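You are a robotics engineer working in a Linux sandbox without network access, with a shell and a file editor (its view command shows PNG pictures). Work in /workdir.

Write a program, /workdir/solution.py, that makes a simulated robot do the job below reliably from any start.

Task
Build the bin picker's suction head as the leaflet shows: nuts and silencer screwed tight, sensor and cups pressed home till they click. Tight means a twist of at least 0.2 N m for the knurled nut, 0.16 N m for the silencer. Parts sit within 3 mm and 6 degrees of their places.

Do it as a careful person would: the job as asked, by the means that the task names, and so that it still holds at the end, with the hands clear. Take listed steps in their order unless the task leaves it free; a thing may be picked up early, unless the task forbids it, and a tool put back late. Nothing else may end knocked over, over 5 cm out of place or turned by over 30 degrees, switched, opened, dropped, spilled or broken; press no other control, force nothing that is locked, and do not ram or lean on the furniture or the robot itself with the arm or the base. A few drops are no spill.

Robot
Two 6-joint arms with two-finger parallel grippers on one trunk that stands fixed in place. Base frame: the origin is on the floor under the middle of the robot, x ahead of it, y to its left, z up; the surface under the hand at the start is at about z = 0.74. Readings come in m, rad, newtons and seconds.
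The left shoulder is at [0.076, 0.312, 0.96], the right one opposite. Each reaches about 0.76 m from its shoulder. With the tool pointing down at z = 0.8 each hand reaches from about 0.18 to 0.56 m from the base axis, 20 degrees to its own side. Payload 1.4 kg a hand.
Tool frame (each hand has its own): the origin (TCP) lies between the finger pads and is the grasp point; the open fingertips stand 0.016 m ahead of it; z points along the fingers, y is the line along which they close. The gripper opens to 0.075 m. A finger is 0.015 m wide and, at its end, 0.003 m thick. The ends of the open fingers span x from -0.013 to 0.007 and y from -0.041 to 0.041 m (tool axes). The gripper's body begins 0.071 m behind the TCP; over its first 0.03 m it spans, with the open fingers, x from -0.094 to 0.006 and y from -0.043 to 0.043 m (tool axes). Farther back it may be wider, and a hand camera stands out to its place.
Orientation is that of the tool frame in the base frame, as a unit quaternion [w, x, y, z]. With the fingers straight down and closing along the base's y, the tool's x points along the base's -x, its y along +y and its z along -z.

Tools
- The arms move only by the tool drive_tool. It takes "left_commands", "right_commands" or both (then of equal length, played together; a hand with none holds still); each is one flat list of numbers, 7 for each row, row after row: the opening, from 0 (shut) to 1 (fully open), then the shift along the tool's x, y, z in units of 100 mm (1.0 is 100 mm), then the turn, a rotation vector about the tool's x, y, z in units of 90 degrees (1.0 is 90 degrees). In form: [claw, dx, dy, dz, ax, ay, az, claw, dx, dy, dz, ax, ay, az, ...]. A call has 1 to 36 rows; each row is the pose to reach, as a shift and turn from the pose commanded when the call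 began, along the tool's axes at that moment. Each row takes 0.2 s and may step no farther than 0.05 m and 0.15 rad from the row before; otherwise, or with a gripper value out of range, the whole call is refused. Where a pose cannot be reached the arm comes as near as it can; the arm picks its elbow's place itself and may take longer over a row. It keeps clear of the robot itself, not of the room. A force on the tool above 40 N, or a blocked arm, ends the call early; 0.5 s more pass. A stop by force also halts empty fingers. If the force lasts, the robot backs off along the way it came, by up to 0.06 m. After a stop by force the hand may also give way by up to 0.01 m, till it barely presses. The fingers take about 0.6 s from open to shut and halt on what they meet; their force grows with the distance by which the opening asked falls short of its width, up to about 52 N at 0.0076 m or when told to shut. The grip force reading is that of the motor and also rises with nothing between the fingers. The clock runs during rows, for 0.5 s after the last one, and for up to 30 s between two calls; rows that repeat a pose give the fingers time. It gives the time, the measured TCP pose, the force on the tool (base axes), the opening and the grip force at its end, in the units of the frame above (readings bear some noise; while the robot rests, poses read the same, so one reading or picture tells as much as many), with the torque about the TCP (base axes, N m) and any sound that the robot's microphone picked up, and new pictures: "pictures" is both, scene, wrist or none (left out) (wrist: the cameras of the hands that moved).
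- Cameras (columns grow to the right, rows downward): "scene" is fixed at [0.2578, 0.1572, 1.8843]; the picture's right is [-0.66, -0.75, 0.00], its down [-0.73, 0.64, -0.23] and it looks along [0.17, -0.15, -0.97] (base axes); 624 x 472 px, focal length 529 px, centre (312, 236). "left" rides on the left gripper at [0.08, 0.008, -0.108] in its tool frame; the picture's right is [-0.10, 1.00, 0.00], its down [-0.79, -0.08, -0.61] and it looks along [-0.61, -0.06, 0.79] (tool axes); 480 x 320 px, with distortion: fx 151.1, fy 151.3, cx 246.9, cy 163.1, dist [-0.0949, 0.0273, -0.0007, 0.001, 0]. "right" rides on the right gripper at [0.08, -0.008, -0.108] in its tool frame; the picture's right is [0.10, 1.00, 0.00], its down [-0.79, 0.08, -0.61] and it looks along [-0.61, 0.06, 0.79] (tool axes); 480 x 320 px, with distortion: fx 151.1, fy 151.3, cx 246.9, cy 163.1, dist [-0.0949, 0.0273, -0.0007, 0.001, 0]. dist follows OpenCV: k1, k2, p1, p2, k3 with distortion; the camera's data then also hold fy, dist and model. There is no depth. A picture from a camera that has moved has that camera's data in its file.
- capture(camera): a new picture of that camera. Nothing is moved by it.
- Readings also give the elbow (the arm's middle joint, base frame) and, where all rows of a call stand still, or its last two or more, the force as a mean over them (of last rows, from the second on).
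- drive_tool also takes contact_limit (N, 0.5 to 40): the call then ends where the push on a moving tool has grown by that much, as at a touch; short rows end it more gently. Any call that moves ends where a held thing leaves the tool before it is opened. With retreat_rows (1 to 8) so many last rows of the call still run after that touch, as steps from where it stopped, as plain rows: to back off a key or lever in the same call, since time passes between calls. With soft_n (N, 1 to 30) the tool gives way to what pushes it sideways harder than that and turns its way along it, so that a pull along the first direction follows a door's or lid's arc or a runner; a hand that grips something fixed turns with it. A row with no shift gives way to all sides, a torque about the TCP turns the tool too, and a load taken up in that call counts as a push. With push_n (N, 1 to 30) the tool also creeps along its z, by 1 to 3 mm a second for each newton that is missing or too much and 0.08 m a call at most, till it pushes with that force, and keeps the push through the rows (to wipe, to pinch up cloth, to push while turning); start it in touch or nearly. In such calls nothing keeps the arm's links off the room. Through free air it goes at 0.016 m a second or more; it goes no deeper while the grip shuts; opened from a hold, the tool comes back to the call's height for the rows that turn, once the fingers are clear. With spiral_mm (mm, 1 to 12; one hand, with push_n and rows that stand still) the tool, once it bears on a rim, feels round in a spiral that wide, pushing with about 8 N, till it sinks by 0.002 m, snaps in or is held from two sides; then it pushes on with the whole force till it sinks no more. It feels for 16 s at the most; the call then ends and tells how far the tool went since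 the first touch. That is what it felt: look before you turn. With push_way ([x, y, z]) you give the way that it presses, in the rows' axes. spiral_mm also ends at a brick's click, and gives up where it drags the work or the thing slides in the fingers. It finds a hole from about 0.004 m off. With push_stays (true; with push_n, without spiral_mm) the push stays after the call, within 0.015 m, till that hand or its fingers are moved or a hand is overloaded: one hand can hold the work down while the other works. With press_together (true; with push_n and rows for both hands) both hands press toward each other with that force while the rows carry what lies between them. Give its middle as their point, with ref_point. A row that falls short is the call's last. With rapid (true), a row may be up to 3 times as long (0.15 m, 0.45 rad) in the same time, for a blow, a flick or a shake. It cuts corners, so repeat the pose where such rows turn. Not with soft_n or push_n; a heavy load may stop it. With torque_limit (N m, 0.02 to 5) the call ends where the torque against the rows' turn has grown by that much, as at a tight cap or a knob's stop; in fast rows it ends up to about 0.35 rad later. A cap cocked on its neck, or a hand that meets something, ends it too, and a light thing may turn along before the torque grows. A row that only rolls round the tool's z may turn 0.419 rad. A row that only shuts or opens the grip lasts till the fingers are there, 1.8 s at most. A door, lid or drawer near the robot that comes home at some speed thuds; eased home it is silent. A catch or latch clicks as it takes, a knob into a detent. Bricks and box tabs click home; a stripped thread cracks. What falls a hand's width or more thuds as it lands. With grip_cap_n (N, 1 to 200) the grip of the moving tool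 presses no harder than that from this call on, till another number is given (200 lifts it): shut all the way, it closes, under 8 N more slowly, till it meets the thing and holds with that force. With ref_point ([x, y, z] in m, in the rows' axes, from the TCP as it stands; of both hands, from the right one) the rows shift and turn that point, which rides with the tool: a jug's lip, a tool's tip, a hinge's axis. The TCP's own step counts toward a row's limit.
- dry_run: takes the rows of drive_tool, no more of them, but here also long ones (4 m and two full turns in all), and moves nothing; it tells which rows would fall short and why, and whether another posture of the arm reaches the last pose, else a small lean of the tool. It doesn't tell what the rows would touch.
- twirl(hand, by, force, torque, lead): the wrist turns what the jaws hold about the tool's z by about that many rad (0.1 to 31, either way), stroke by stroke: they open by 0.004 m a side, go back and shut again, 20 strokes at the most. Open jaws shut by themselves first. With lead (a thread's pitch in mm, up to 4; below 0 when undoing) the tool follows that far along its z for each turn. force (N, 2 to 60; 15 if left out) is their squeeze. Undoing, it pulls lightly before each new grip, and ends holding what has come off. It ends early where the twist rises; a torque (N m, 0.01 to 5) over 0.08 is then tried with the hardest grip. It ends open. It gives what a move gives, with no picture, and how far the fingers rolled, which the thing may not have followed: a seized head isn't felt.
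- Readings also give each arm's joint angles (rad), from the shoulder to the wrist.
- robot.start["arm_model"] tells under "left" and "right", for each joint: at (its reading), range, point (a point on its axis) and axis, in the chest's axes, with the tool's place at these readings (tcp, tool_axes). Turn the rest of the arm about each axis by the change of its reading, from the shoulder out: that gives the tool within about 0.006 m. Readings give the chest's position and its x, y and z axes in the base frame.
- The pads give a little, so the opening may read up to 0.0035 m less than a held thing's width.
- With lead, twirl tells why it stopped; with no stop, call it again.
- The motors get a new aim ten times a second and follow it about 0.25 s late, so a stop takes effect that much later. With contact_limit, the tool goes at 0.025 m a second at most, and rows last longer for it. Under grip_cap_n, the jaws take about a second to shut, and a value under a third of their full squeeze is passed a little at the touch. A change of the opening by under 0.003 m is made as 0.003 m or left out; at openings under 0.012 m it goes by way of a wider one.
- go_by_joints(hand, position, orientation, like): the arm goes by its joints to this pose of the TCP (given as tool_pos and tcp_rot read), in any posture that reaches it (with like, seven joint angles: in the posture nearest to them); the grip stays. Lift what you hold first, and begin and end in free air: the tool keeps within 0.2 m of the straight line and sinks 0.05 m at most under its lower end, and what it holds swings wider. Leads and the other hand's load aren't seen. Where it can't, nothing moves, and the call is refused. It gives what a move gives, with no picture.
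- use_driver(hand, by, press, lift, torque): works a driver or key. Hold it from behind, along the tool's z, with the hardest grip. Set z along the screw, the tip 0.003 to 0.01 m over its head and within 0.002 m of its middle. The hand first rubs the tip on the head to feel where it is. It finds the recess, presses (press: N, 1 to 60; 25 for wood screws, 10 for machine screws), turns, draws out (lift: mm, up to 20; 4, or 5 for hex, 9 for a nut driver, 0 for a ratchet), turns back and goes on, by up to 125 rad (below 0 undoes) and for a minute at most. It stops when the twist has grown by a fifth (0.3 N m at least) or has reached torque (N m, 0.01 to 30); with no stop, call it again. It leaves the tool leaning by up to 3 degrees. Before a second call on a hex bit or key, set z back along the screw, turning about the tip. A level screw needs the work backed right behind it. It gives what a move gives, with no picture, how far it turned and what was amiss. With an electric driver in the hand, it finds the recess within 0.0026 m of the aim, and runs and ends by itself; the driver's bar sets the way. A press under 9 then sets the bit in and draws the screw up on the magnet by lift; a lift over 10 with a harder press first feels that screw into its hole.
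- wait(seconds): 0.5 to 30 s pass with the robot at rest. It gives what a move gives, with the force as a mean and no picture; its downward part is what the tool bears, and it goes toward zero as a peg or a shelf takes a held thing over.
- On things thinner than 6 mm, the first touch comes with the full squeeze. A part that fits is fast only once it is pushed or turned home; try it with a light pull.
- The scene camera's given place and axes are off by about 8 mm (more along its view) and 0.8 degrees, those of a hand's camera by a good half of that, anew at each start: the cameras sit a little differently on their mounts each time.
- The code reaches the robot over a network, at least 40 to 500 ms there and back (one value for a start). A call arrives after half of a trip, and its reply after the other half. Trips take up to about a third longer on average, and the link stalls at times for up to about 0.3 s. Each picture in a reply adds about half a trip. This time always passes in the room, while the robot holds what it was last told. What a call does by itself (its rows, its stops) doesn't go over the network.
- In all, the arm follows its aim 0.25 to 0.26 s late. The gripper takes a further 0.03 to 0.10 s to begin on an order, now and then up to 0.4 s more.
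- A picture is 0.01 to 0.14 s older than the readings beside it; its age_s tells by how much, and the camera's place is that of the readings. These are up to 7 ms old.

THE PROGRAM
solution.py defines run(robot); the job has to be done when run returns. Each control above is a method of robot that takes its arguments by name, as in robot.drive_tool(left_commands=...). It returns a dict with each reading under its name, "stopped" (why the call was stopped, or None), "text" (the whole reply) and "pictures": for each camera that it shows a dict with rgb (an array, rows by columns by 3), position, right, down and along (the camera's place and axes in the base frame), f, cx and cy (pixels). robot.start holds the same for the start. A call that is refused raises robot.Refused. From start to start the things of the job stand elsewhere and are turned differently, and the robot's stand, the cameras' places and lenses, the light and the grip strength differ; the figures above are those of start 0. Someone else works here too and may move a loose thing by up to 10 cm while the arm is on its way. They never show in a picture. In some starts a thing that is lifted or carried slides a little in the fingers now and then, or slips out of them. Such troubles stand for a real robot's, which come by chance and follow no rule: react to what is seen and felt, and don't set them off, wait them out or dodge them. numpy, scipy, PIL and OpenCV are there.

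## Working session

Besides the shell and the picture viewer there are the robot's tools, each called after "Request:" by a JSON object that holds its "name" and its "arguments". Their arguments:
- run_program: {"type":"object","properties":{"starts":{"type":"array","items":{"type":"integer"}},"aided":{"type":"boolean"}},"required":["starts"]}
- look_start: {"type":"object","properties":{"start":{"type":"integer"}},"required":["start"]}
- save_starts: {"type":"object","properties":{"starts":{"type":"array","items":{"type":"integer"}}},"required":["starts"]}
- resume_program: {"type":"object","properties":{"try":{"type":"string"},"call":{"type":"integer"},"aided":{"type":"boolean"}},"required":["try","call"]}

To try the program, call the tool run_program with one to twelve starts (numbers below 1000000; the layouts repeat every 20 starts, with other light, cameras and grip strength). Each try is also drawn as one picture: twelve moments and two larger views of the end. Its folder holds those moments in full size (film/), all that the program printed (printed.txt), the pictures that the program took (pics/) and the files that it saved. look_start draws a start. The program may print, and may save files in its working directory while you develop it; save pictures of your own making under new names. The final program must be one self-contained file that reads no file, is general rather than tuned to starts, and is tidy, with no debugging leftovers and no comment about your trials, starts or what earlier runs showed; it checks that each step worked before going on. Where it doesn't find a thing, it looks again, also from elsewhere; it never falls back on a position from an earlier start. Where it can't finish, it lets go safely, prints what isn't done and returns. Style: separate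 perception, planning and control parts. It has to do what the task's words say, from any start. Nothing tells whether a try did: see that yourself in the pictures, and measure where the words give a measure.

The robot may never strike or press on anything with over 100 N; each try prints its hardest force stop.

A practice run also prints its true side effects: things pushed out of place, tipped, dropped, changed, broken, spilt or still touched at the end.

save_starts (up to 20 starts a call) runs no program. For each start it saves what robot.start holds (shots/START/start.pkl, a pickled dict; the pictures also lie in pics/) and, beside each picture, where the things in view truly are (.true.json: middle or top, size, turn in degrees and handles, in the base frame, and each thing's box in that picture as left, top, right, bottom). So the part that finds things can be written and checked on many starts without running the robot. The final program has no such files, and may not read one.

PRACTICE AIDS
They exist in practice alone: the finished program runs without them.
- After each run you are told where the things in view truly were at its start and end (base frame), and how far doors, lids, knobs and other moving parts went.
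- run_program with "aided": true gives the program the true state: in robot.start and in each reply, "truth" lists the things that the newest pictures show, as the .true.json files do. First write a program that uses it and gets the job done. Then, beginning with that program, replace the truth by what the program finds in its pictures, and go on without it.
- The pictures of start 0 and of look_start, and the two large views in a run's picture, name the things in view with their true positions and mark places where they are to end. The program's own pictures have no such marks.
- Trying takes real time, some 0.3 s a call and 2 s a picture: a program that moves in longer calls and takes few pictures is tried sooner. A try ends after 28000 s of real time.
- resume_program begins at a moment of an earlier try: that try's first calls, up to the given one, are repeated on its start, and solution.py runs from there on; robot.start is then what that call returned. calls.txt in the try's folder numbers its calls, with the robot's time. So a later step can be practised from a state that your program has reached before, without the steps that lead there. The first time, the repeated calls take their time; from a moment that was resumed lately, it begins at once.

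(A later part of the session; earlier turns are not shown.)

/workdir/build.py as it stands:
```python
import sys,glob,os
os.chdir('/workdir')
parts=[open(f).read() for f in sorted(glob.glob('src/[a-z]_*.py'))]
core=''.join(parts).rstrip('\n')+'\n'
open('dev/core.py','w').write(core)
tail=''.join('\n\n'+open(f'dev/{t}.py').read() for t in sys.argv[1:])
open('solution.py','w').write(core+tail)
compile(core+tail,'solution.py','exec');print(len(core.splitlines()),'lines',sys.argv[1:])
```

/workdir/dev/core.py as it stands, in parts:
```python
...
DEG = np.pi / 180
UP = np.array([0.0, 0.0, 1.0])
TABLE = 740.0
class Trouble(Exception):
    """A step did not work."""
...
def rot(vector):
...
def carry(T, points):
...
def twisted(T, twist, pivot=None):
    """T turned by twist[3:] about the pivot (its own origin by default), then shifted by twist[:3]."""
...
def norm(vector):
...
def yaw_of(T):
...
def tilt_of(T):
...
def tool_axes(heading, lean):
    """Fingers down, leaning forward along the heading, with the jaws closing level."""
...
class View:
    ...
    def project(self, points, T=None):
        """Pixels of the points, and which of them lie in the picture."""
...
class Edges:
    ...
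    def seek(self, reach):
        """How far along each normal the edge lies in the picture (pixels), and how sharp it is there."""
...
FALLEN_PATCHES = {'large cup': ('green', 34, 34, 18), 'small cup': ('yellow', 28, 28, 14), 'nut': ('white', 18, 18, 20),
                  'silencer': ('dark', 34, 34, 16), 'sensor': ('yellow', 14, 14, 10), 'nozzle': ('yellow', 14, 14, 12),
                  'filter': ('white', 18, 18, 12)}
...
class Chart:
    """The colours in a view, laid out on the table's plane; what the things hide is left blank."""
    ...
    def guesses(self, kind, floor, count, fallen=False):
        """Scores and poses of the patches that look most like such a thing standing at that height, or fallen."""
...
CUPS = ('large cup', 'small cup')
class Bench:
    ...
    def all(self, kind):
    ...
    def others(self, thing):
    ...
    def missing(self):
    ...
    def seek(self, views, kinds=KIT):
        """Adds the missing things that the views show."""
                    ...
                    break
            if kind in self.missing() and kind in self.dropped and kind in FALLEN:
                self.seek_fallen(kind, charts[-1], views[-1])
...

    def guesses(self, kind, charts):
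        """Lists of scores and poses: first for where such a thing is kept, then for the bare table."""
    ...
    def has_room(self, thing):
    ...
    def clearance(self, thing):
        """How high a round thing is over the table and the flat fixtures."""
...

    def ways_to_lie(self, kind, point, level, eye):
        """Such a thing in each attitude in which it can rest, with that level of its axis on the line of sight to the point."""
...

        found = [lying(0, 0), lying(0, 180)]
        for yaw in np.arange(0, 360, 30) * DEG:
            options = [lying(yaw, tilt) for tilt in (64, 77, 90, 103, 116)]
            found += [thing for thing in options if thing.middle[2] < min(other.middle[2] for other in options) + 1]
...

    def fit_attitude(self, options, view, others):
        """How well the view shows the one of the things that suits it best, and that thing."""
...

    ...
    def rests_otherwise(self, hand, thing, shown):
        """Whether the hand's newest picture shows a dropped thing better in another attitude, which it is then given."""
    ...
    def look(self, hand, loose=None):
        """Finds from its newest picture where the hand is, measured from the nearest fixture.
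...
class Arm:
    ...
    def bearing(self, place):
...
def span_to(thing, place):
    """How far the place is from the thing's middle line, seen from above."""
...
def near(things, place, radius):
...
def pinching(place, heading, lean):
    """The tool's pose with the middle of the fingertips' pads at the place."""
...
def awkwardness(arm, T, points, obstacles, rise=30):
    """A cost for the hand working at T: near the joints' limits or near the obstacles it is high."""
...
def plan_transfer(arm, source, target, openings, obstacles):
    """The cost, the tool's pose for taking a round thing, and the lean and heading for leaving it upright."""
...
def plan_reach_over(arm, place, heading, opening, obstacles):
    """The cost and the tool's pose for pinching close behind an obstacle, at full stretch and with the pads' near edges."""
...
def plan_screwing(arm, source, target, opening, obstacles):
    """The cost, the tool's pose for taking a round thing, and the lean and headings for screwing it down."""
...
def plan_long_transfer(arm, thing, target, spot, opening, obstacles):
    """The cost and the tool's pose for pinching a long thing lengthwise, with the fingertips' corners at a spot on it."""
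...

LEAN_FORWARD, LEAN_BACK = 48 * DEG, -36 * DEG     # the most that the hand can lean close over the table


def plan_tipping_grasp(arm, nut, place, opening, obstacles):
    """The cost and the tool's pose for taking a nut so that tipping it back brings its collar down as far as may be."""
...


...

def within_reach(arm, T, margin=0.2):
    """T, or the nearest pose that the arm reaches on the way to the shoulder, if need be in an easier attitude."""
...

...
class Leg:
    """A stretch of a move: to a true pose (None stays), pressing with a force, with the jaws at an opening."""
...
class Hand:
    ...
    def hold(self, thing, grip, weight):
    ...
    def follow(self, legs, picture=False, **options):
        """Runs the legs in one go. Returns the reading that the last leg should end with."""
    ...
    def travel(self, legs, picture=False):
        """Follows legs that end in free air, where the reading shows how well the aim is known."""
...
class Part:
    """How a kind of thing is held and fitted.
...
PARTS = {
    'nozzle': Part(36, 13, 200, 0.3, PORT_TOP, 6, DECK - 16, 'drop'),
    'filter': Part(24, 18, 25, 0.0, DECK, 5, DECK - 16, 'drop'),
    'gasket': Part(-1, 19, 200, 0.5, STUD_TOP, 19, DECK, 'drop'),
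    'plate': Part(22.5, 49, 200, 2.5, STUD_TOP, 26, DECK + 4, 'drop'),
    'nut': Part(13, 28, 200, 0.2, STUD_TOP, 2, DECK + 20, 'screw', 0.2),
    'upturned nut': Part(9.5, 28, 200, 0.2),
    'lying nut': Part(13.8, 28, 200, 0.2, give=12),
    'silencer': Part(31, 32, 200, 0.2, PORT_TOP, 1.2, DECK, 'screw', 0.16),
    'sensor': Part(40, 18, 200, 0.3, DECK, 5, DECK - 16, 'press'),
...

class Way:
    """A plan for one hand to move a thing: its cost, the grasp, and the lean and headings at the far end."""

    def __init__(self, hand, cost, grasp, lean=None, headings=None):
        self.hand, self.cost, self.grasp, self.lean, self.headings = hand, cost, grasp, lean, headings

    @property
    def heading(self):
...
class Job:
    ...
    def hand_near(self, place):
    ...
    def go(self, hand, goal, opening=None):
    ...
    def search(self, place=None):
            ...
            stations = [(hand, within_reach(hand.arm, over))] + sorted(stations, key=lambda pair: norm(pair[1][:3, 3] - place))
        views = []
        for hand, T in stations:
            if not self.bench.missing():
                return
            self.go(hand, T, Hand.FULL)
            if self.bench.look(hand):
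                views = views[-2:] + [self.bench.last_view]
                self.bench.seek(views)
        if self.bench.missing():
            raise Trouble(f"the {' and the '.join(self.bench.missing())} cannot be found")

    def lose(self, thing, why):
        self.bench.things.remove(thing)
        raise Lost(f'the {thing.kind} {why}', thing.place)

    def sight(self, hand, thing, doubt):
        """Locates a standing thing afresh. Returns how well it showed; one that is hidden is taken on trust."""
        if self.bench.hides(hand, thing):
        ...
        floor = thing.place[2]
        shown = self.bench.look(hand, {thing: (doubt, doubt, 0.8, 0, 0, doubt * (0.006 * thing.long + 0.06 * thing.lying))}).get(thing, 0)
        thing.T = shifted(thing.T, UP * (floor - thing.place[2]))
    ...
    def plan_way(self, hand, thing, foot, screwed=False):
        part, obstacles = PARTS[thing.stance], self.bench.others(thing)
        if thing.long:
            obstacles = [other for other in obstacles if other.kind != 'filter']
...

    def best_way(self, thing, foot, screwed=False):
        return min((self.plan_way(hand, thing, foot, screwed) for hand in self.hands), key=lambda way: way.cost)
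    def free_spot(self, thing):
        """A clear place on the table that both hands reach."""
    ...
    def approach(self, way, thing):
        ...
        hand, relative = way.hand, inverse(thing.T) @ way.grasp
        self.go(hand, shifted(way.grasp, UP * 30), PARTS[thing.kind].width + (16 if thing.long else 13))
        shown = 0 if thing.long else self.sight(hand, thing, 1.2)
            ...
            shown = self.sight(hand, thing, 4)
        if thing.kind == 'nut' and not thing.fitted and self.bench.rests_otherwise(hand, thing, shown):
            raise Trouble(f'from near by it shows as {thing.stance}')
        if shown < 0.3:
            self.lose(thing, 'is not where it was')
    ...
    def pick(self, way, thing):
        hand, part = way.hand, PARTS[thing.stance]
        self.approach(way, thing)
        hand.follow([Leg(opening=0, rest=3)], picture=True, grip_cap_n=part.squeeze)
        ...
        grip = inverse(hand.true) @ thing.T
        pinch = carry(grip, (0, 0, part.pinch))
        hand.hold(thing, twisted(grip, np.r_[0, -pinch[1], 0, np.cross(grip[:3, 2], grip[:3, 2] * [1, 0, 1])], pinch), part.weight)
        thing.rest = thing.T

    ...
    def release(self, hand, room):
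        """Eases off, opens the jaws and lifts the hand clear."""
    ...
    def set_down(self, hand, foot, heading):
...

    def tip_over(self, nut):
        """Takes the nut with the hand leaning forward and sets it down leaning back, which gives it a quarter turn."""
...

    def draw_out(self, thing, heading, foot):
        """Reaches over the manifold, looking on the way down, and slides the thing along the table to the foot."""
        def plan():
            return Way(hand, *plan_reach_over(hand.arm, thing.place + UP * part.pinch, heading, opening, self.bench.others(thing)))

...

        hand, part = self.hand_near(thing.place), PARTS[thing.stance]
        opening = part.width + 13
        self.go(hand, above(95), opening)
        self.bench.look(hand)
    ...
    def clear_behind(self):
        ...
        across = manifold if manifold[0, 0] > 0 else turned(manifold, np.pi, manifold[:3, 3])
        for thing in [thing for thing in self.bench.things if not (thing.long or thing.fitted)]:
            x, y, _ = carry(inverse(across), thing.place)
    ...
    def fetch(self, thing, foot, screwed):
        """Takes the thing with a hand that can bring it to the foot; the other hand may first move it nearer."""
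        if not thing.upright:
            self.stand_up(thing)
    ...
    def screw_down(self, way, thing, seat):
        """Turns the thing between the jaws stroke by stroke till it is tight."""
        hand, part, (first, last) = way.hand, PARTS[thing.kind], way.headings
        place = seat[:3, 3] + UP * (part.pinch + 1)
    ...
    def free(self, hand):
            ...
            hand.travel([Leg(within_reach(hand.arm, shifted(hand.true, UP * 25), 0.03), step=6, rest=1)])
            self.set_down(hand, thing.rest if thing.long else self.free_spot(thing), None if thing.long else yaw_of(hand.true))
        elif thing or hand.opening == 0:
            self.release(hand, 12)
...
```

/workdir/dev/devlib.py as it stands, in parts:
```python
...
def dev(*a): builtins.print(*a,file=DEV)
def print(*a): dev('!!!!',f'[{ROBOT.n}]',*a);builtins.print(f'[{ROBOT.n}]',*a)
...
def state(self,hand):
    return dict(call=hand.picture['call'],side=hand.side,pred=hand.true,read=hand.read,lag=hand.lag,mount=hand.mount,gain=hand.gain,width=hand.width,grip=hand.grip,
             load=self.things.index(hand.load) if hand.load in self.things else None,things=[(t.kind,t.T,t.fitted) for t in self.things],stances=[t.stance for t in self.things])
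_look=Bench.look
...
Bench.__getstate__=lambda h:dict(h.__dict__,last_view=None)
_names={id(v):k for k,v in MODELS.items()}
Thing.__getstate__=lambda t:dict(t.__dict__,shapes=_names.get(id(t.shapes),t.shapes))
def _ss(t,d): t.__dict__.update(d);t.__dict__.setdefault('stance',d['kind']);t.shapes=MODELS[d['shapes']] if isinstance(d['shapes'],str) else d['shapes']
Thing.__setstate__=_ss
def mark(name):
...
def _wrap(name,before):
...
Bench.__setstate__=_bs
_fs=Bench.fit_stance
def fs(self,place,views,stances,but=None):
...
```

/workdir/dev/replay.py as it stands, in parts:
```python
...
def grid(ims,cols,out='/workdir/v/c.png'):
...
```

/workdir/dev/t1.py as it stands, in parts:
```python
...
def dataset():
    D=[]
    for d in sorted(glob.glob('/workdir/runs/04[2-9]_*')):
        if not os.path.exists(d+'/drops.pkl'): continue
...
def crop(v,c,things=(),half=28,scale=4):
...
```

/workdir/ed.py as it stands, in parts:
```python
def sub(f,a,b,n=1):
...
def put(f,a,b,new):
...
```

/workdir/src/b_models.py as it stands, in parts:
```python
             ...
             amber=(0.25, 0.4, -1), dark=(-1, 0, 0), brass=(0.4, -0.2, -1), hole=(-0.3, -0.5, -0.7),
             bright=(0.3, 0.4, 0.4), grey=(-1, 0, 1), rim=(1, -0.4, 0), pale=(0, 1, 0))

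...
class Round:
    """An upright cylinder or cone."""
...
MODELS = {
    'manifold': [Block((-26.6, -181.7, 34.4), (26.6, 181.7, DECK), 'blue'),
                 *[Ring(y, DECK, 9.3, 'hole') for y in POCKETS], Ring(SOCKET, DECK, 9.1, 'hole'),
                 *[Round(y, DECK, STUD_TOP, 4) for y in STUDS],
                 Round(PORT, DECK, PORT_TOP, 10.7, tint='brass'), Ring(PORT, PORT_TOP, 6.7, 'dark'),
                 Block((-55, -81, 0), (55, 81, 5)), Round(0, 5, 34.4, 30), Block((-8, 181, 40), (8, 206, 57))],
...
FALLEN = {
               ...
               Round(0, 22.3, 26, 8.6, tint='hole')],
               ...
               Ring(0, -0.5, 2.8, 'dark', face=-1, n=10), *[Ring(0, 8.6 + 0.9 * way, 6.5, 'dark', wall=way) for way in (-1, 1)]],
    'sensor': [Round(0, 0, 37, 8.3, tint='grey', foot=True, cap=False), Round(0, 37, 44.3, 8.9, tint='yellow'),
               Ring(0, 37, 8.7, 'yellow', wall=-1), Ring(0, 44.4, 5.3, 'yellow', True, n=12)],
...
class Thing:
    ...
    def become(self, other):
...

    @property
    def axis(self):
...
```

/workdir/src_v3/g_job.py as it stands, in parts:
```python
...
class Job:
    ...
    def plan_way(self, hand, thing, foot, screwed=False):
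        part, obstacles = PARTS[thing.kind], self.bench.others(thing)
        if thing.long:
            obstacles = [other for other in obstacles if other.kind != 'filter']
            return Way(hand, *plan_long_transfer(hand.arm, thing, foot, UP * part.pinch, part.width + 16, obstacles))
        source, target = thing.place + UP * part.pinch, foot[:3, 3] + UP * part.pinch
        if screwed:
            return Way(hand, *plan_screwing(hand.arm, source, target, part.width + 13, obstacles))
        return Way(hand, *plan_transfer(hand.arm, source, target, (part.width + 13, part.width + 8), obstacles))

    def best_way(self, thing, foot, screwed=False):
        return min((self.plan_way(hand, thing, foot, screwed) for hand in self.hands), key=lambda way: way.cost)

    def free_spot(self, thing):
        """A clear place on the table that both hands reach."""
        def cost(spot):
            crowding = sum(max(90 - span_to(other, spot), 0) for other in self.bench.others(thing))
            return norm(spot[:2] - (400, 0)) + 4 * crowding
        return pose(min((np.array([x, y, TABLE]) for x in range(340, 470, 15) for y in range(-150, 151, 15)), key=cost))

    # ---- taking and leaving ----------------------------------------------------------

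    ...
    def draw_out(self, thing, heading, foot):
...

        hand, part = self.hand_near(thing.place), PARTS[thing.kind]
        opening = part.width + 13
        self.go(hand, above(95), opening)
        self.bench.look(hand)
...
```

```bash
cd /workdir && cat > /tmp/e1.py <<'EOF'
import sys; sys.path.insert(0,'/workdir')
from ed import *
put('e','def plan_tipping_grasp','def within_reach','''def plan_tipping(axis):
    """The cost and the lean for laying down a thing whose axis points so in the tool frame.

    It is stood on its foot if it can be, else laid flat, with its foot ahead if it can be.
    """
    options = []
    for lean in np.linspace(LEAN_BACK, LEAN_FORWARD, 29):
        x, _, z = tool_axes(0, lean) @ axis
        options.append((20 * np.arccos(min(z, 1)) if z > np.cos(15 * DEG) else 12 + 20 * abs(z) + 3 * x - lean / 2, lean))
    return min(options)


def plan_tipping_grasp(arm, thing, place, openings, obstacles):
    """The cost and the tool's pose for taking a fallen thing by its sides or, with the second opening, by its ends."""
    points, obstacles, options = [gripper_points(opening) for opening in openings], near(obstacles, place, 200), []
    x, y, z = thing.axis
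    headings = ([(heading, False, 0) for heading in np.arange(-120, 121, 10) * DEG] if z < -0.9 else
                [(np.arctan2(y, x) + (turn + skew) * DEG, turn % 180 > 0, skew) for turn in (0, 90, 180, 270) for skew in (0, -15, 15)])
    for heading, endwise, skew in headings:
        for lean in np.arange(LEAN_FORWARD, 10 * DEG, -6 * DEG):
            T = pinching(place, heading, lean)
            cost = plan_tipping(T[:3, :3].T @ rot(UP * skew * DEG) @ thing.axis)[0] + 3 * endwise + abs(skew) / 6 - 2 * np.cos(heading)
            options.append((cost + awkwardness(arm, T, points[endwise], obstacles), T))
    return min(options, key=lambda option: option[0])


def plan_tipping_spot(arm, place, axis, lean, opening, obstacles):
    """A clear spot near the place, and a heading at which the hand can lean both ways over it.

    A thing that is laid flat there (its axis is given in the tool frame) can be taken again with its foot ahead.
    """
    points, side, options = gripper_points(opening), np.sign(arm.base[1]), []
    for spot in (np.array([x, side * y, TABLE]) for x in range(345, 406, 30) for y in range(0, 251, 25)):
        def cost(heading, lean):
            return min(awkwardness(arm, pinching(spot + UP * 12, heading, lean), points, around), 200) - 1.5 * np.cos(heading)

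        around, crowding = near(obstacles, spot, 200), sum(max(70 - span_to(thing, spot), 0) for thing in obstacles)
        for heading in arm.bearing(spot) + np.arange(-105, 106, 10) * DEG:
            x, y, z = tool_axes(heading, lean) @ axis
            again = min(cost(np.arctan2(-y, -x), LEAN_FORWARD), 15) if z < 0.9 else 0
            options.append((cost(heading, LEAN_FORWARD) + cost(heading, lean) + again + crowding + norm(spot - place) / 200,
                            spot, heading))
    return min(options, key=lambda option: option[0])[1:]


''')
sub('g',"""    'upturned nut': Part(9.5, 28, 200, 0.2),
    'lying nut': Part(13.8, 28, 200, 0.2, give=12),
""","")
put('g','class Way:','    @property','''class Way:
    """A plan for one hand to move a thing: how it is held, the cost, the grasp, and the lean and headings at the far end."""

    def __init__(self, hand, part, cost, grasp, lean=None, headings=None):
        self.hand, self.part, self.cost, self.grasp, self.lean, self.headings = hand, part, cost, grasp, lean, headings

''')
put('g',"        views = []\n        for hand, T in stations:","    def lose","""        views = []
        for suspected in (False, True):
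            self.bench.dropped.update(self.bench.missing() if suspected else ())
            for hand, T in stations:
                if not self.bench.missing():
                    return
                self.go(hand, T, Hand.FULL)
                if self.bench.look(hand):
                    views = views[-2:] + [self.bench.last_view]
                    self.bench.seek(views)
        if self.bench.missing():
            raise Trouble(f"the {' and the '.join(self.bench.missing())} cannot be found")

""")
sub('g','Locates a standing thing afresh.','Locates a resting thing afresh.')
sub('g','0.06 * thing.lying','0.06 * thing.fallen')
put('g',"        part, obstacles = PARTS[thing.stance], self.bench.others(thing)\n","    def best_way","""        part, obstacles = PARTS[thing.kind], self.bench.others(thing)
        if thing.long:
            obstacles = [other for other in obstacles if other.kind != 'filter']
            return Way(hand, part, *plan_long_transfer(hand.arm, thing, foot, UP * part.pinch, part.width + 16, obstacles))
        source, target = thing.place + UP * part.pinch, foot[:3, 3] + UP * part.pinch
        if screwed:
            return Way(hand, part, *plan_screwing(hand.arm, source, target, part.width + 13, obstacles))
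        return Way(hand, part, *plan_transfer(hand.arm, source, target, (part.width + 13, part.width + 8), obstacles))

    def plan_way_up(self, hand, thing):
        \"\"\"A way to take a fallen thing about its middle, or a cup by its bellows.\"\"\"
        part = PARTS[thing.kind]
        level = 24 if thing.kind in CUPS else thing.height / 2
        place = carry(thing.T, (0, 0, level)) + UP * max(LOWEST_PINCH - thing.radius, 0) * np.sin(tilt_of(thing.T))
        place[2] = max(place[2], TABLE + LOWEST_PINCH)
        cost, grasp = plan_tipping_grasp(hand.arm, thing, place, (part.width + 13, thing.height + 13), self.bench.others(thing))
        width = thing.height + 1 if abs(grasp[:3, 1] @ thing.axis) > 0.7 else part.width
        return Way(hand, Part(level, width, part.squeeze, part.weight, give=part.give + 2), cost, grasp)

""")
sub('e',"""LEAN_FORWARD, LEAN_BACK = 48 * DEG, -36 * DEG     # the most that the hand can lean close over the table
""","""LEAN_FORWARD, LEAN_BACK = 48 * DEG, -36 * DEG     # the most that the hand can lean close over the table
LOWEST_PINCH = 9.5                                # the height at which the fingertips then just clear it
""")
sub('g',"PARTS[thing.kind].width + (16 if thing.long else 13))","way.part.width + (16 if thing.long else 13))")
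sub('g',"""        if thing.kind == 'nut' and not thing.fitted and self.bench.rests_otherwise(hand, thing, shown):
            raise Trouble(f'from near by it shows as {thing.stance}')
""","""        if self.bench.rests_otherwise(hand, thing, shown):
            raise Trouble(f'the {thing.kind} rests otherwise than it seemed')
""")
sub('g',"hand, part = way.hand, PARTS[thing.stance]\n","hand, part = way.hand, way.part\n")
sub('g',"""        pinch = carry(grip, (0, 0, part.pinch))
        hand.hold(thing, twisted(grip, np.r_[0, -pinch[1], 0, np.cross(grip[:3, 2], grip[:3, 2] * [1, 0, 1])], pinch), part.weight)
""","""        pinch, axis = carry(grip, (0, 0, part.pinch)), grip[:3, 2]
        squared = axis * ([0, 1, 0] if abs(axis[1]) > 0.7 else [1, 0, 1])
        hand.hold(thing, twisted(grip, np.r_[0, -pinch[1], 0, np.cross(axis, squared)], pinch), part.weight)
""")
put('g',"    def tip_over","    def draw_out",'''    def lay_down(self, hand):
        """Puts a fallen load on the table with the hand leaning back till the load stands, or lies ready for that."""
        thing, axis = hand.load, hand.grip[:3, 2]
        _, lean = plan_tipping(axis)
        spot, heading = plan_tipping_spot(hand.arm, thing.place, axis, lean, hand.width + 14, self.bench.others(thing))
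        sunk = -self.bench.clearance(Thing(thing.kind, pinching(spot, heading, lean) @ hand.grip, True))
        place = spot + UP * max(sunk, LOWEST_PINCH)
        sweep = [Leg(pinching(place + UP * 38, heading, part)) for part in np.linspace(LEAN_FORWARD, lean, 7)]
        self.go(hand, sweep[0].goal)
        self.bench.look(hand)
        hand.travel([*sweep[1:], Leg(pinching(place + UP * 10, heading, lean), step=6, rest=1)])
        hand.follow([Leg(pinching(place, heading, lean), -2 * UP, step=2.5, rest=1)])
        self.release(hand, 14)
        self.bench.let_settle(thing)
        hand.travel([*sweep[::-1], Leg(rest=1)], picture=True)
        self.bench.rests_otherwise(hand, thing, self.sight(hand, thing, 4))

    def stand_up(self, thing):
        for _ in range(4):
            way = min((self.plan_way_up(hand, thing) for hand in self.hands), key=lambda way: way.cost)
            self.pick(way, thing)
            self.lay_down(way.hand)
            if not thing.fallen:
                return
        raise Trouble(f'the {thing.kind} does not stand up')

''')
sub('g',"return Way(hand, *plan_reach_over(hand.arm, thing.place + UP * part.pinch, heading, opening, self.bench.others(thing)))",
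 "return Way(hand, part, *plan_reach_over(hand.arm, thing.place + UP * part.pinch, heading, opening, obstacles))")
sub('g',"""        hand, part = self.hand_near(thing.place), PARTS[thing.stance]
        opening = part.width + 13
""","""        hand, part = self.hand_near(thing.place), PARTS[thing.kind]
        opening, obstacles = part.width + 13, self.bench.others(thing)
""")
sub('g',"if not (thing.long or thing.fitted)]","if not (thing.long or thing.fitted or thing.fallen)]")
sub('g',"if not thing.upright:","if thing.fallen:")
sub('g',"""            self.set_down(hand, thing.rest if thing.long else self.free_spot(thing), None if thing.long else yaw_of(hand.true))
""","""            if thing.fallen:
                self.lay_down(hand)
            elif thing.long:
                self.set_down(hand, thing.rest, None)
            else:
                self.set_down(hand, self.free_spot(thing), yaw_of(hand.true))
""")
sub('g',"hand, part, (first, last) = way.hand, PARTS[thing.kind], way.headings","hand, part, (first, last) = way.hand, way.part, way.headings")
sub('d',"    def fit_attitude",'''    def let_settle(self, thing):
        """Gives a thing that has been let go the nearest attitude in which it can rest."""
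        options = self.ways_to_lie(thing.kind, thing.middle, thing.height / 2, thing.middle + UP, np.arctan2(*thing.axis[1::-1]))
        thing.become(max(options, key=lambda other: other.axis @ thing.axis))

    def fit_attitude''')
sub('d',"def ways_to_lie(self, kind, point, level, eye):","def ways_to_lie(self, kind, point, level, eye, first_yaw=0.0):")
sub('d',"for yaw in np.arange(0, 360, 30) * DEG:\n            options = [lying","for yaw in first_yaw + np.arange(0, 360, 30) * DEG:\n            options = [lying")
sub('d',"if kind in self.missing() and kind in self.dropped and kind in FALLEN:","if charts and kind in self.missing() and kind in self.dropped and kind in FALLEN:")
sub('b',"Round(0, 0, 37, 8.3, tint='grey', foot=True, cap=False)","Round(0, 0, 37, 8.6, tint='steel', foot=True, cap=False)")
sub('b',"pale=(0, 1, 0))","pale=(0, 1, 0), steel=(-1.5, 0, 2.5))")
EOF
python3 /tmp/e1.py && grep -n "stance\|\.lying\|upright\|\.lay(" src/*.py; cat dev/t1.py dev/t2.py dev/r1.py dev/x20.py; ls runs | tail -20
```

```text
src/b_models.py:51:    """An upright cylinder or cone."""
src/b_models.py:205:        return max(shape.r0 for shape in self.shapes if isinstance(shape, Round))
src/d_bench.py:129:            for block in (shape for shape in fixture.shapes if isinstance(shape, Block) and shape.top < 15):
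src/e_planning.py:166:    """The cost, the tool's pose for taking a round thing, and the lean and heading for leaving it upright."""
from replay import *
import os
def dataset():
    D=[]
    for d in sorted(glob.glob('/workdir/runs/04[2-9]_*')):
        if not os.path.exists(d+'/drops.pkl'): continue
        R=Run(d)
        for kind,c,t,calls in pickle.load(open(d+'/drops.pkl','rb')):
            V=[]
            for n in calls:
                try: r=R.rec(n)
                except IndexError: continue
                b,h,l=R.scene(r);V.append((n,h.view((0,)*6),r['width']>70))
            D.append(dict(run=d[-12:],kind=kind,c=c,t=t,views=V,bench=b,R=R))
    return D
def crop(v,c,things=(),half=28,scale=4):
    p=v.project(np.array([c]))[0][0];k=np.clip(150/norm(c-v.eye),0.5,1.5);half=int(half*k*1.2)
    im=overlay(v,things,6);H,W=v.image.shape[:2];x,y=int((W-p[0])*6),int((H-p[1])*6)
    im=cv2.getRectSubPix(im,(half*12,half*12),(x,y));return cv2.resize(im,(200,200),interpolation=cv2.INTER_AREA)
if __name__=='__main__':
    D=dataset();ims=[]
    for x in sorted(D,key=lambda x:x['kind']):
        far=[v for v in x['views'] if v[2]];nearv=[v for v in x['views'] if not v[2]]
        row=[crop(v,x['c']) for n,v,f in (far[:1]+nearv)[:4]]
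        cv2.putText(row[0],f"{x['run'][-3:]} {x['kind']} {x['t']['tilt']}",(2,12),0,0.45,(0,255,255),1)
        ims+=row+[row[0]*0]*(4-len(row))
    grid(ims,8)
from t1 import *
import time
D=dataset();ims=[];only=sys.argv[1:] 
for x in sorted(D,key=lambda x:x['kind']):
    if only and x['kind'].split()[-1] not in only: continue
    b=x['bench'];k=x['kind'];row=[];out=[]
    far=[v for v in x['views'] if v[2]];nearv=[v for v in x['views'] if not v[2]]
    for n,v,f in (far[:1]+nearv)[:4]:
        t0=time.time();h=Thing(k,np.eye(4)).height
        tr=[t for t in x['R'].reply(n)['truth'] if t['name']==x['t']['name'] and t['tilt']==x['t']['tilt']]
        c=x['c'] if not tr else x['c']+(np.array(min(tr,key=lambda t:norm(np.array(t['centre'])-x['t']['centre']))['centre'])-x['t']['centre'])*1e3
        oth=near(b.things,c,200);opts=b.ways_to_lie(k,c+[2,-2,0],h/2,v.eye)
        res=[b.fit_attitude([o],v,oth) for o in opts];q,t=max(res,key=lambda p:p[0])
        q2=max([p[0] for p in res if p[1].axis@t.axis<0.8]+[0])
        out.append(f"{q:.2f}/{q2:.2f} {tilt_of(t.T)/DEG:.0f},{np.arctan2(t.axis[1],t.axis[0])/DEG:.0f} {(t.middle-c).round().astype(int).tolist()}")
        row.append(crop(v,c,[t]))
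    print(x['run'][-3:],k,x['t']['tilt'],' | '.join(out),len(opts),f'{time.time()-t0:.1f}s')
    ims+=row+[row[0]*0]*(4-len(row))
grid(ims,8)
RESUME=('033_start116',195)
_restore=restore
def restore(robot,run,call):
    job=_restore(robot,run,call);job.bench.dropped.add('nut');return job
def exp(robot):
    job=Job(robot);job.survey();rng=np.random.default_rng(start_no());B=job.bench;REC=[]
    for kind in ('sensor','nozzle','filter','silencer','large cup','small cup'):
        try:
            thing=B.all(kind)[-1 if kind=='filter' else 0];y=[y for k,y in LEAFLET if k==kind][0]
            way=job.best_way(thing,job.on_manifold(y,DECK));hand=way.hand;mark('drop '+kind)
            job.pick(way,thing)
            up=shifted(hand.true,UP*rng.uniform(20,36));a=rng.uniform(0,2*np.pi)
            tw=np.r_[rng.normal(0,6,2),0,np.cos(a)*0.4,np.sin(a)*0.4,0]*([1,1,1,1,1,1] if kind!='silencer' else [1,1,1,1.5,1.5,1])
            T=within_reach(hand.arm,twisted(up,tw,carry(up,PINCH)),0.1)
            hand.travel([Leg(up,step=8),Leg(T,rest=1)]);hand.let_go();B.things.remove(thing)
            hand.follow([Leg(opening=75,rest=6),Leg(within_reach(hand.arm,shifted(T,UP*60)),rest=4)],picture=True)
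            place=thing.place;c0=robot.n
            heading=hand.arm.bearing(place)
            over=within_reach(hand.arm,pose(np.r_[place[:2],TABLE+170]-rot(UP*heading)[:,0]*40,tool_axes(heading,20*DEG)))
            job.go(hand,over,75);B.look(hand)
            ts=[t for t in robot.truth if NAMES.get(t['name'])==kind]
            ts=[t for t in ts if t['tilt']>20] or ts
            r=true_of(robot,thing)
            if r is None: builtins.print(kind,'gone');continue
            t=min(ts,key=lambda t:norm(np.array(t['centre'])*1e3-r[1]));c=np.array(t['centre'])*1e3+carry(thing.T,(0,0,thing.height/2))-r[1]
            builtins.print(kind,(np.array(t['centre'])*1e3).round(),t['tilt'],t['yaw'])
            if t['tilt']<20: continue
            for st in (STATIONS[0],STATIONS[1]):
                job.go(hand,job.station(hand,*st),75);B.look(hand)
            for h in (-55,0,55):
                T=pinching(c+UP*45,hand.arm.bearing(c)+h*DEG,45*DEG)
                if awkwardness(hand.arm,T,gripper_points(45),B.things)<8: job.go(hand,T,45);B.look(hand)
            REC.append((kind,c,t,list(range(c0+1,robot.n+1))));pickle.dump(REC,open('drops.pkl','wb'))
        except Trouble as e:
            builtins.print(kind,e)
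            for h in job.hands: job.free(h)
037_start116
038_start116
039_start113
040_start116
041_start120
041_start121
041_start122
041_start123
041_start124
041_start125
041_start126
041_start127
041_start128
041_start129
041_start130
041_start131
042_start120
042_start122
042_start123
042_start127
```

```bash
cd /workdir && cat > /tmp/e2.py <<'EOF'
import sys; sys.path.insert(0,'/workdir')
from ed import *
sub('g',"""        place = carry(thing.T, (0, 0, level)) + UP * max(LOWEST_PINCH - thing.radius, 0) * np.sin(tilt_of(thing.T))
        place[2] = max(place[2], TABLE + LOWEST_PINCH)
""","""        over_floor = thing.radius if thing.axis[2] > -0.9 else thing.height - level
        place = carry(thing.T, (0, 0, level)) + UP * max(LOWEST_PINCH - over_floor, 0)
""")
s=open('dev/devlib.py').read()
s=s.replace("stances=[t.stance for t in self.things]","fallen=[t.fallen for t in self.things]")
i=s.index("_names={");j=s.index("Thing.__setstate__")
s=s[:i]+"""Thing.__getstate__=lambda t:dict(t.__dict__,shapes=None)
def _ss(t,d): t.__dict__.update(d);t.__dict__.setdefault('fallen',False);t.shapes=(FALLEN if t.fallen else MODELS)[t.kind]
"""+s[j:]
i=s.index("_fs=Bench.fit_stance")
s=s[:i]+"""def att(t): return f'{t.kind} mid={t.middle} tilt={tilt_of(t.T)/DEG:.0f} yaw={np.arctan2(t.axis[1],t.axis[0])/DEG:.0f}'
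_fs=Bench.fit_attitude
def fs(self,*a):
    r=_fs(self,*a);dev(f'      attitude {r[0]:.2f} {att(r[1])}');return r
Bench.fit_attitude=fs
_wrap('stand_up',lambda s,t:mark(f'stand up {att(t)}'))
_wrap('lay_down',lambda s,h:dev(f'---- lay down axis={h.grip[:3,2]*10} lean={plan_tipping(h.grip[:3,2])[1]/DEG:.0f}'))
"""
open('dev/devlib.py','w').write(s)
EOF
python3 /tmp/e2.py && python3 build.py devlib && cat dev/replay.py && cat > dev/t8.py <<'EOF'
from t1 import *
import time
D=dataset()
for x in sorted(D,key=lambda x:x['kind']):
    b=x['bench'];k=x['kind'];print(x['run'][-3:],k,x['t']['tilt'],x['c'].round())
    for n,v,f in [v for v in x['views'] if v[2]]:
        t0=time.time();bulky=[t for t in b.things if t.kind in ('manifold','gasket','plate')];ch=Chart(v,bulky);out=[]
        for score,T in ch.guesses(k,TABLE,6,fallen=True):
            point,others=T[:3,3]+UP*FALLEN_PATCHES[k][3],near(b.things,T[:3,3],200)
            if score>0.2 and all(t.long or span_to(t,point)>15 for t in others):
                level=41 if k=='sensor' else Thing(k,T).height/2
                shown,t=b.fit_attitude(b.ways_to_lie(k,point,level,v.eye),v,others)
                d=norm(t.middle-x['c'])
                out.append(f"{'T' if d<12 else 'f'}{'' if b.has_room(t) else '!'}({score:.2f}+{shown:.2f}{f' d{d:.0f} t{tilt_of(t.T)/DEG:.0f}' if d<40 else ''})")
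        print('   ',n,f'{norm(v.eye-x["c"]):.0f}mm',int(v.project(np.array([x['c']]))[1][0]),*out,f'{time.time()-t0:.1f}s')
EOF
cd dev && export OMP_NUM_THREADS=1 OPENBLAS_NUM_THREADS=1 && python3 t8.py
```

```text
1864 lines ['devlib']
import sys,glob,pickle,cv2,numpy as np,types
sys.path.insert(0,'/workdir/dev')
from core import *
np.set_printoptions(suppress=True,linewidth=220,formatter={"float":lambda x:f"{x:.1f}"},legacy="1.25")
class Run:
    def __init__(s,d):
        s.d=d if d.startswith('/') else '/workdir/runs/'+d
        s.LOG,s.LOOKS=pickle.load(open(s.d+'/log.pkl','rb'))[:2]
        s.n0=s.LOG[0][1].get('n0',0);s.files={}
        for cam in('left','right','scene'):
            fs=sorted(glob.glob(f'{s.d}/pics/*_{cam}.png'),key=lambda f:int(f.split('/')[-1].split('_')[0]))
            cs=[i+s.n0 for i,l in enumerate(s.LOG) if cam in l[2].get('pictures',{})]
            for c,f in zip(cs[::-1],fs[::-1]): s.files[c,cam]=f
    def reply(s,call): return s.LOG[call-s.n0][2]
    def picture(s,call,cam):
        return dict(s.reply(call)['pictures'][cam],rgb=cv2.imread(s.files[call,cam])[...,::-1].copy())
    def rec(s,call): return [r for r in s.LOOKS if r['call']==call][-1]
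    def scene(s,r,key='true'):
        b=Bench();b.things=[Thing(k,T) for k,T,h in r['things']]
        for i,(t,(k,T,h)) in enumerate(zip(b.things,r['things'])):
            t.fitted=h
            if r.get('fallen',[0]*99)[i]: t.become(Thing(k,t.T,True))
            if key=='true': t.T=r['after'][i]
        h=Hand.__new__(Hand);h.side=r['side'];h.picture=s.picture(r['call'],r['side'])
        h.mount,h.gain,h.width,h.grip,h.read,h.lag=[r[k] for k in('mount','gain','width','grip','read','lag')]
        h.grip=r.get('grip2',h.grip) if key=='true' else h.grip
        h.load=None if r['load'] is None else b.things[r['load']]
        h.drift=types.SimpleNamespace(looks=[0,0,0],learn=lambda*a:None);h.put(r.get(key,r['pred']))
        return b,h,{b.things[i]:d for i,d in r['loose'].items()}
def overlay(view,things,scale=3,box=None,others=()):
    im=np.clip(view.image,0,255).astype(np.uint8)[...,::-1]
    im=cv2.resize(im,None,fx=scale,fy=scale,interpolation=cv2.INTER_CUBIC)
    e=Edges(view,things,others);o,sh=e.seek(1.5)
    for p,a,b in zip(e.pixels,o,sh):
        cv2.circle(im,tuple(np.round((p+0.5)*scale*16-8).astype(int)),16,(0,255,0) if b>5 and abs(a)<0.8 else(255,0,255),-1,cv2.LINE_AA,4)
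    if 'dist' in view.picture: im=im[::-1,::-1]
    if box: im=im[box[1]*scale:box[3]*scale,box[0]*scale:box[2]*scale]
    return np.ascontiguousarray(im)
def grid(ims,cols,out='/workdir/v/c.png'):
    ims=list(ims)
    while len(ims)%cols: ims.append(ims[0]*0)
    cv2.imwrite(out,np.vstack([np.hstack(ims[i:i+cols]) for i in range(0,len(ims),cols)]))
def show(run,calls,cols=2,scale=2,box=None,draw=True):
    ims=[]
    for c in calls:
        b,h,l=run.scene(run.rec(c));v=h.view((0,)*6)
        if h.load: v.riders=v.riders[:1]
        im=overlay(v,b.things if draw else [],scale,box);cv2.putText(im,str(c),(3,14),0,0.5,(0,255,255),1);ims.append(im)
    grid(ims,cols)
if __name__=='__main__':
    show(Run(sys.argv[1]),[abs(int(a)) for a in sys.argv[5:]],int(sys.argv[2]),int(sys.argv[3]),eval(sys.argv[4]),not sys.argv[5].startswith('-'))
120 filter 90 [348.0 -240.0 749.0]
    37 240mm 0 f(0.60+0.69) f(0.53+0.31) f(0.50+0.46) f(0.48+0.50) f(0.42+0.43) 1.7s
    38 296mm 0 f(0.60+0.63) f(0.55+0.36) f(0.47+0.43) f(0.45+0.40) f(0.45+0.50) f(0.39+0.49) 2.2s
    39 291mm 0 f(0.63+0.52) f(0.58+0.36) f(0.55+0.51) f(0.44+0.40) f(0.43+0.33) f(0.40+0.53) 1.9s
122 filter 90 [545.0 -302.0 749.0]
    40 323mm 1 T(0.89+0.59 d2 t90) f(0.63+0.52) f(0.61+0.57) f(0.57+0.29) f(0.56+0.36) 1.6s
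    41 385mm 1 T(0.89+0.55 d2 t89) f(0.76+0.46) f(0.66+0.48) f(0.61+0.49) f(0.61+0.52 d25 t91) f(0.52+0.34) 1.6s
    42 349mm 1 T(0.89+0.56 d1 t89) f(0.59+0.51) f(0.56+0.30) f(0.55+0.40) f(0.45+0.45) 1.6s
122 large cup 180 [535.0 330.0 757.0]
    61 293mm 1 T(0.81+0.60 d5 t90) f!(0.75+0.74) f(0.27+0.23) f!(0.26+0.03) f(0.21+0.00) 1.4s
    62 374mm 1 T(0.77+0.60 d1 t90) T!(0.30+0.54 d10 t91) f(0.28+0.34) f(0.27+0.20) 1.5s
    63 316mm 1 T(0.89+0.69 d4 t90) f!(0.80+0.63) f(0.28+0.09) f(0.27+0.31) f(0.20+0.06) f(0.20+0.00) 1.7s
123 large cup 180 [397.0 480.0 757.0]
    56 247mm 1 T(0.96+0.67 d2 t179) f!(0.70+0.60) f(0.28+0.14) f(0.25+0.31) f(0.23+0.03) 1.7s
    57 438mm 0 f!(0.49+0.43) f(0.27+0.00) f(0.27+0.11) 1.4s
    58 316mm 1 T(0.66+0.77 d2 t180) f(0.27+0.34) f(0.27+0.11) f(0.23+0.09) 1.5s
120 nozzle 90 [206.0 -392.0 747.0]
    28 464mm 1 T(0.62+0.67 d3 t88) T(0.44+0.61 d3 t90) f(0.36+0.10) f(0.35+0.00) f(0.26+0.00) f(0.25+0.43) 1.7s
    29 623mm 0 f(0.59+0.33) f(0.40+0.41) f(0.38+0.40) 1.5s
    30 788mm 0 f(0.58+0.48) f(0.53+0.40) f(0.51+0.47) f(0.49+0.46) 2.1s
122 nozzle 90 [471.0 -211.0 758.0]
    30 314mm 1 T(0.39+0.67 d1 t91) f(0.37+0.43) f(0.35+0.03) f(0.25+0.00) f(0.23+0.43) 2.0s
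    31 455mm 1 f(0.56+0.31) f(0.46+0.34) f(0.43+0.37) 1.6s
    32 611mm 0 f(0.56+0.44) f(0.55+0.42) f(0.54+0.43) f(0.52+0.47) 2.1s
123 nozzle 90 [465.0 -247.0 758.0]
    26 356mm 1 T(0.73+0.66 d1 t115) f(0.38+0.17) f(0.34+0.06) 1.4s
    27 496mm 1 T(0.83+0.48 d8 t64) f(0.56+0.30) f(0.47+0.34) 1.6s
    28 650mm 0 f(0.55+0.47) f(0.51+0.43) f(0.51+0.42) f(0.48+0.43) 2.1s
127 nozzle 90 [466.0 -210.0 758.0]
    25 336mm 1 f(0.66+0.51) T(0.47+0.57 d6 t76) f(0.36+0.00) T(0.35+0.74 d2 t87) f(0.35+0.54) f(0.33+0.57) 2.1s
    26 469mm 1 f(0.71+0.53) f(0.58+0.38) f(0.44+0.34) f(0.43+0.42) 1.8s
    27 619mm 0 f(0.58+0.43) f(0.53+0.39) f(0.53+0.47) f(0.44+0.46) 1.9s
120 sensor 90 [515.0 -384.0 749.0]
    13 314mm 1 f!(0.49+0.47) T(0.43+0.65 d2 t89) f(0.37+0.26) f(0.35+0.26) f(0.25+0.40) f(0.23+0.34) 1.7s
    14 410mm 1 f!(0.73+0.49) f(0.61+0.63) f!(0.51+0.54) f(0.50+0.43) 1.4s
    15 338mm 1 T(0.43+0.65 d3 t90) f(0.35+0.31) f(0.35+0.23) f(0.31+0.28) f(0.30+0.33) f(0.29+0.55) 1.6s
122 sensor 90 [524.0 -330.0 749.0]
    15 319mm 1 T(0.63+0.55 d2 t90) f(0.51+0.51) f(0.37+0.31) f(0.36+0.31) f(0.24+0.34) f(0.23+0.34) 1.7s
    16 385mm 1 f(0.60+0.54) f(0.58+0.49) f!(0.56+0.51) f(0.55+0.49) T(0.47+0.52 d1 t91) 1.7s
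    17 339mm 1 T(0.72+0.65 d3 t92) f(0.35+0.26) f(0.35+0.40) f(0.24+0.66) 1.6s
123 sensor 117 [453.0 -370.0 758.0]
    14 262mm 1 T(0.74+0.71 d2 t116) f(0.51+0.43) f(0.37+0.11) f(0.37+0.14) f(0.29+0.44) 1.7s
    15 371mm 0 f(0.71+0.54) f(0.69+0.51) f(0.66+0.46) f(0.62+0.47) f(0.56+0.43) 1.9s
    16 295mm 1 T(0.65+0.75 d2 t116) f!(0.38+0.60) f(0.37+0.17) f(0.34+0.25) f(0.21+0.31) f(0.21+0.31) 1.8s
127 sensor 90 [532.0 -392.0 749.0]
    13 329mm 1 f(0.41+0.49) f(0.38+0.17) f(0.36+0.23) f(0.25+0.40) f(0.23+0.31) f(0.22+0.54 d39 t90) 1.9s
    14 426mm 1 f!(0.71+0.57) f(0.67+0.60) f(0.65+0.70 d35 t90) f!(0.59+0.46) f(0.54+0.49) 1.8s
    15 348mm 1 f(0.36+0.29) f(0.36+0.29) f!(0.29+0.54) T(0.22+0.65 d3 t90) f(0.21+0.17) 1.6s
123 silencer 90 [383.0 27.0 756.0]
    44 249mm 1 T(0.86+0.85 d2 t90) f(0.67+0.69) f(0.65+0.37) f(0.64+0.49) f(0.50+0.51) f(0.50+0.83) 1.8s
    45 304mm 1 T(0.86+0.77 d1 t88) f(0.72+0.51) f!(0.66+0.62) f(0.64+0.53) f(0.58+0.60) f(0.55+0.69) 1.9s
    46 410mm 1 f(0.64+0.62) f(0.64+0.51) f(0.63+0.60) f(0.62+0.49) f(0.60+0.44) f(0.53+0.54) 1.9s
120 small cup 88 [463.0 188.0 753.0]
    64 289mm 1 f!(0.79+0.63) T(0.71+0.70 d1 t92) f(0.30+0.00) f(0.29+0.09) T(0.29+0.42 d8 t90) 1.8s
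    65 305mm 1 T(0.78+0.71 d2 t90) f(0.31+0.00) f(0.31+0.40) f(0.24+0.17) 1.4s
    66 331mm 1 f!(0.83+0.64) T(0.80+0.78 d1 t92) f(0.30+0.37) f(0.29+0.29) 1.5s
122 small cup 88 [464.0 167.0 753.0]
    72 290mm 1 f!(0.79+0.63) f(0.74+0.63 d14 t89) T(0.73+0.70 d1 t92) f(0.32+0.00) f(0.30+0.00) 1.6s
    73 292mm 1 T(0.80+0.77 d2 t90) T(0.34+0.43 d11 t90) f(0.32+0.09) f(0.31+0.11) 1.4s
    74 332mm 1 T(0.76+0.72 d1 t91) f(0.67+0.52 d13 t90) f(0.32+0.11) f(0.31+0.31) f(0.21+0.00) 1.6s
123 small cup 180 [539.0 330.0 757.0]
    67 312mm 1 f!(0.78+0.80) T!(0.71+0.78 d8 t89) T(0.41+0.65 d5 t104) f(0.30+0.00) f(0.29+0.00) 1.6s
    68 389mm 1 T(0.76+0.88 d1 t178) f(0.55+0.57) f!(0.55+0.51 d17 t90) f(0.31+0.00) f(0.31+0.30) 1.7s
    69 338mm 1 f!(0.82+0.71) T!(0.76+0.77 d10 t89) f(0.32+0.23) f(0.31+0.20) 1.4s
127 small cup 88 [537.0 390.0 753.0]
    48 320mm 1 f!(0.79+0.71) T(0.67+0.89 d4 t90) T(0.55+0.64 d9 t89) f(0.30+0.00) f(0.29+0.09) 1.7s
    49 427mm 1 f!(0.80+0.54) f(0.73+0.57 d17 t90) T(0.66+0.71 d2 t92) f(0.31+0.00) f(0.31+0.23) 1.6s
    50 351mm 1 T(0.73+0.82 d9 t90) T(0.58+0.68 d1 t90) f(0.30+0.09) f(0.29+0.40) 1.6s
```

```bash
cd /workdir/dev && export OMP_NUM_THREADS=1 OPENBLAS_NUM_THREADS=1 && cat > t9.py <<'EOF'
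from t1 import *
import time
D=dataset();F=[]
for x in sorted(D,key=lambda x:x['kind']):
    b=x['bench'];k=x['kind'];print(x['run'][-3:],k,x['t']['tilt'],x['c'].round())
    for n,v,f in x['views']:
        t0=time.time();bulky=[t for t in b.things if t.kind in ('manifold','gasket','plate')];ch=Chart(v,bulky);out=[]
        for score,T in ch.guesses(k,TABLE,8,fallen=True):
            point,others=T[:3,3]+UP*FALLEN_PATCHES[k][3],near(b.things,T[:3,3],200)
            if score>0.15 and all(t.long or span_to(t,point)>15 for t in others) and (f or norm(point-v.eye)<250):
                level=41 if k=='sensor' else Thing(k,T).height/2
                shown,t=b.fit_attitude(b.ways_to_lie(k,point,level,v.eye),v,others)
                d=norm(t.middle-x['c'])
                if d>30 and shown>0.5 and shown+score>1.0 and b.has_room(t): F.append((k,score,shown,t.middle,crop(v,t.middle,[t])))
                if shown>0.35 or d<12: out.append(f"{'T' if d<12 else 'f'}{'' if b.has_room(t) else '!'}({score:.2f}+{shown:.2f}{f' d{d:.0f} t{tilt_of(t.T)/DEG:.0f}' if d<40 else ''})")
        if not f: print('   ',n,f'{norm(v.eye-x["c"]):.0f}mm',*out)
F.sort(key=lambda f:-f[1]-f[2]);ims=[]
for k,s,sh,m,im in F[:32]:
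    cv2.putText(im,f'{k} {s:.2f}+{sh:.2f}',(2,12),0,0.45,(0,255,255),1);cv2.putText(im,f'{m[:2].round()}',(2,195),0,0.45,(0,255,255),1);ims.append(im)
grid(ims,8)
EOF
python3 t9.py
```

```text
120 filter 90 [348.0 -240.0 749.0]
    40 159mm T(0.90+0.93 d1 t90)
    41 161mm T(0.86+0.88 d2 t90)
    42 163mm T(0.84+0.76 d2 t89)
122 filter 90 [545.0 -302.0 749.0]
    43 159mm f(0.74+0.44 d29 t0) f(0.52+0.46) f(0.51+0.36) f(0.39+0.37)
    44 164mm f(0.62+0.40) f(0.47+0.46 d27 t92)
    45 160mm f(0.92+0.42 d21 t91)
122 large cup 180 [535.0 330.0 757.0]
    64 140mm T(0.79+0.63 d2 t178)
    65 142mm T(0.74+0.56 d3 t90)
    66 141mm T(0.80+0.62 d1 t178)
123 large cup 180 [397.0 480.0 757.0]
    59 159mm f(0.66+0.41 d16 t91) f(0.62+0.44 d26 t89) T(0.58+0.72 d3 t177)
    60 162mm T(0.70+0.79 d3 t178)
    61 158mm T(0.72+0.67 d1 t179)
120 nozzle 90 [206.0 -392.0 747.0]
122 nozzle 90 [471.0 -211.0 758.0]
    33 140mm T(0.65+0.65 d1 t89) T(0.40+0.70 d1 t89)
123 nozzle 90 [465.0 -247.0 758.0]
127 nozzle 90 [466.0 -210.0 758.0]
    28 165mm T(0.72+0.53 d8 t113) T(0.31+0.56 d3 t98)
120 sensor 90 [515.0 -384.0 749.0]
    16 159mm
    17 161mm f(0.60+0.63 d27 t91)
    18 160mm f(0.80+0.49 d13 t95)
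122 sensor 90 [524.0 -330.0 749.0]
    18 161mm
    19 164mm f(0.77+0.43 d12 t91) T(0.59+0.53 d9 t92)
    20 159mm T(0.83+0.85 d1 t90)
123 sensor 117 [453.0 -370.0 758.0]
    17 157mm T(0.71+0.53 d7 t104) T(0.62+0.53 d5 t113)
    18 158mm T!(0.87+0.43 d11 t89)
    19 156mm T(0.94+0.50 d2 t114)
127 sensor 90 [532.0 -392.0 749.0]
    16 161mm f(0.71+0.77 d35 t89) f(0.40+0.58 d36 t88)
    17 163mm f(0.68+0.52 d35 t91)
    18 159mm
123 silencer 90 [383.0 27.0 756.0]
    47 158mm
    48 158mm f(0.71+0.47 d15 t89) f(0.61+0.39)
    49 160mm f(0.69+0.40) f(0.67+0.45 d15 t90)
120 small cup 88 [463.0 188.0 753.0]
    67 156mm f(0.70+0.77) f(0.64+0.65) f(0.51+0.75)
    68 157mm f(0.62+0.54) f(0.53+0.73) f(0.36+0.48)
    69 156mm f(0.57+0.62) f(0.57+0.46)
122 small cup 88 [464.0 167.0 753.0]
    75 139mm f(0.64+0.38 d15 t89) T(0.63+0.76 d1 t92)
    76 143mm f(0.70+0.67 d16 t88) T(0.64+0.73 d1 t89) T(0.34+0.34 d12 t90)
    77 139mm T(0.65+0.66 d3 t92) T(0.62+0.44 d11 t87)
123 small cup 180 [539.0 330.0 757.0]
    70 160mm f(0.71+0.39 d15 t92) T(0.67+0.86 d2 t176)
    71 160mm T(0.76+0.84 d1 t178) f(0.68+0.41 d14 t90) f!(0.64+0.43) f(0.57+0.51) f(0.35+0.37)
    72 160mm T(0.66+0.86 d2 t177) f(0.54+0.40 d16 t90) f(0.27+0.51 d31 t90)
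127 small cup 88 [537.0 390.0 753.0]
    51 163mm T(0.60+0.43 d11 t90) T(0.57+0.76 d2 t88)
    52 165mm T(0.62+0.56 d4 t89) f(0.42+0.36 d15 t91)
    53 166mm f(0.66+0.64 d13 t89) T(0.45+0.69 d3 t92) f(0.34+0.40 d29 t0)
```

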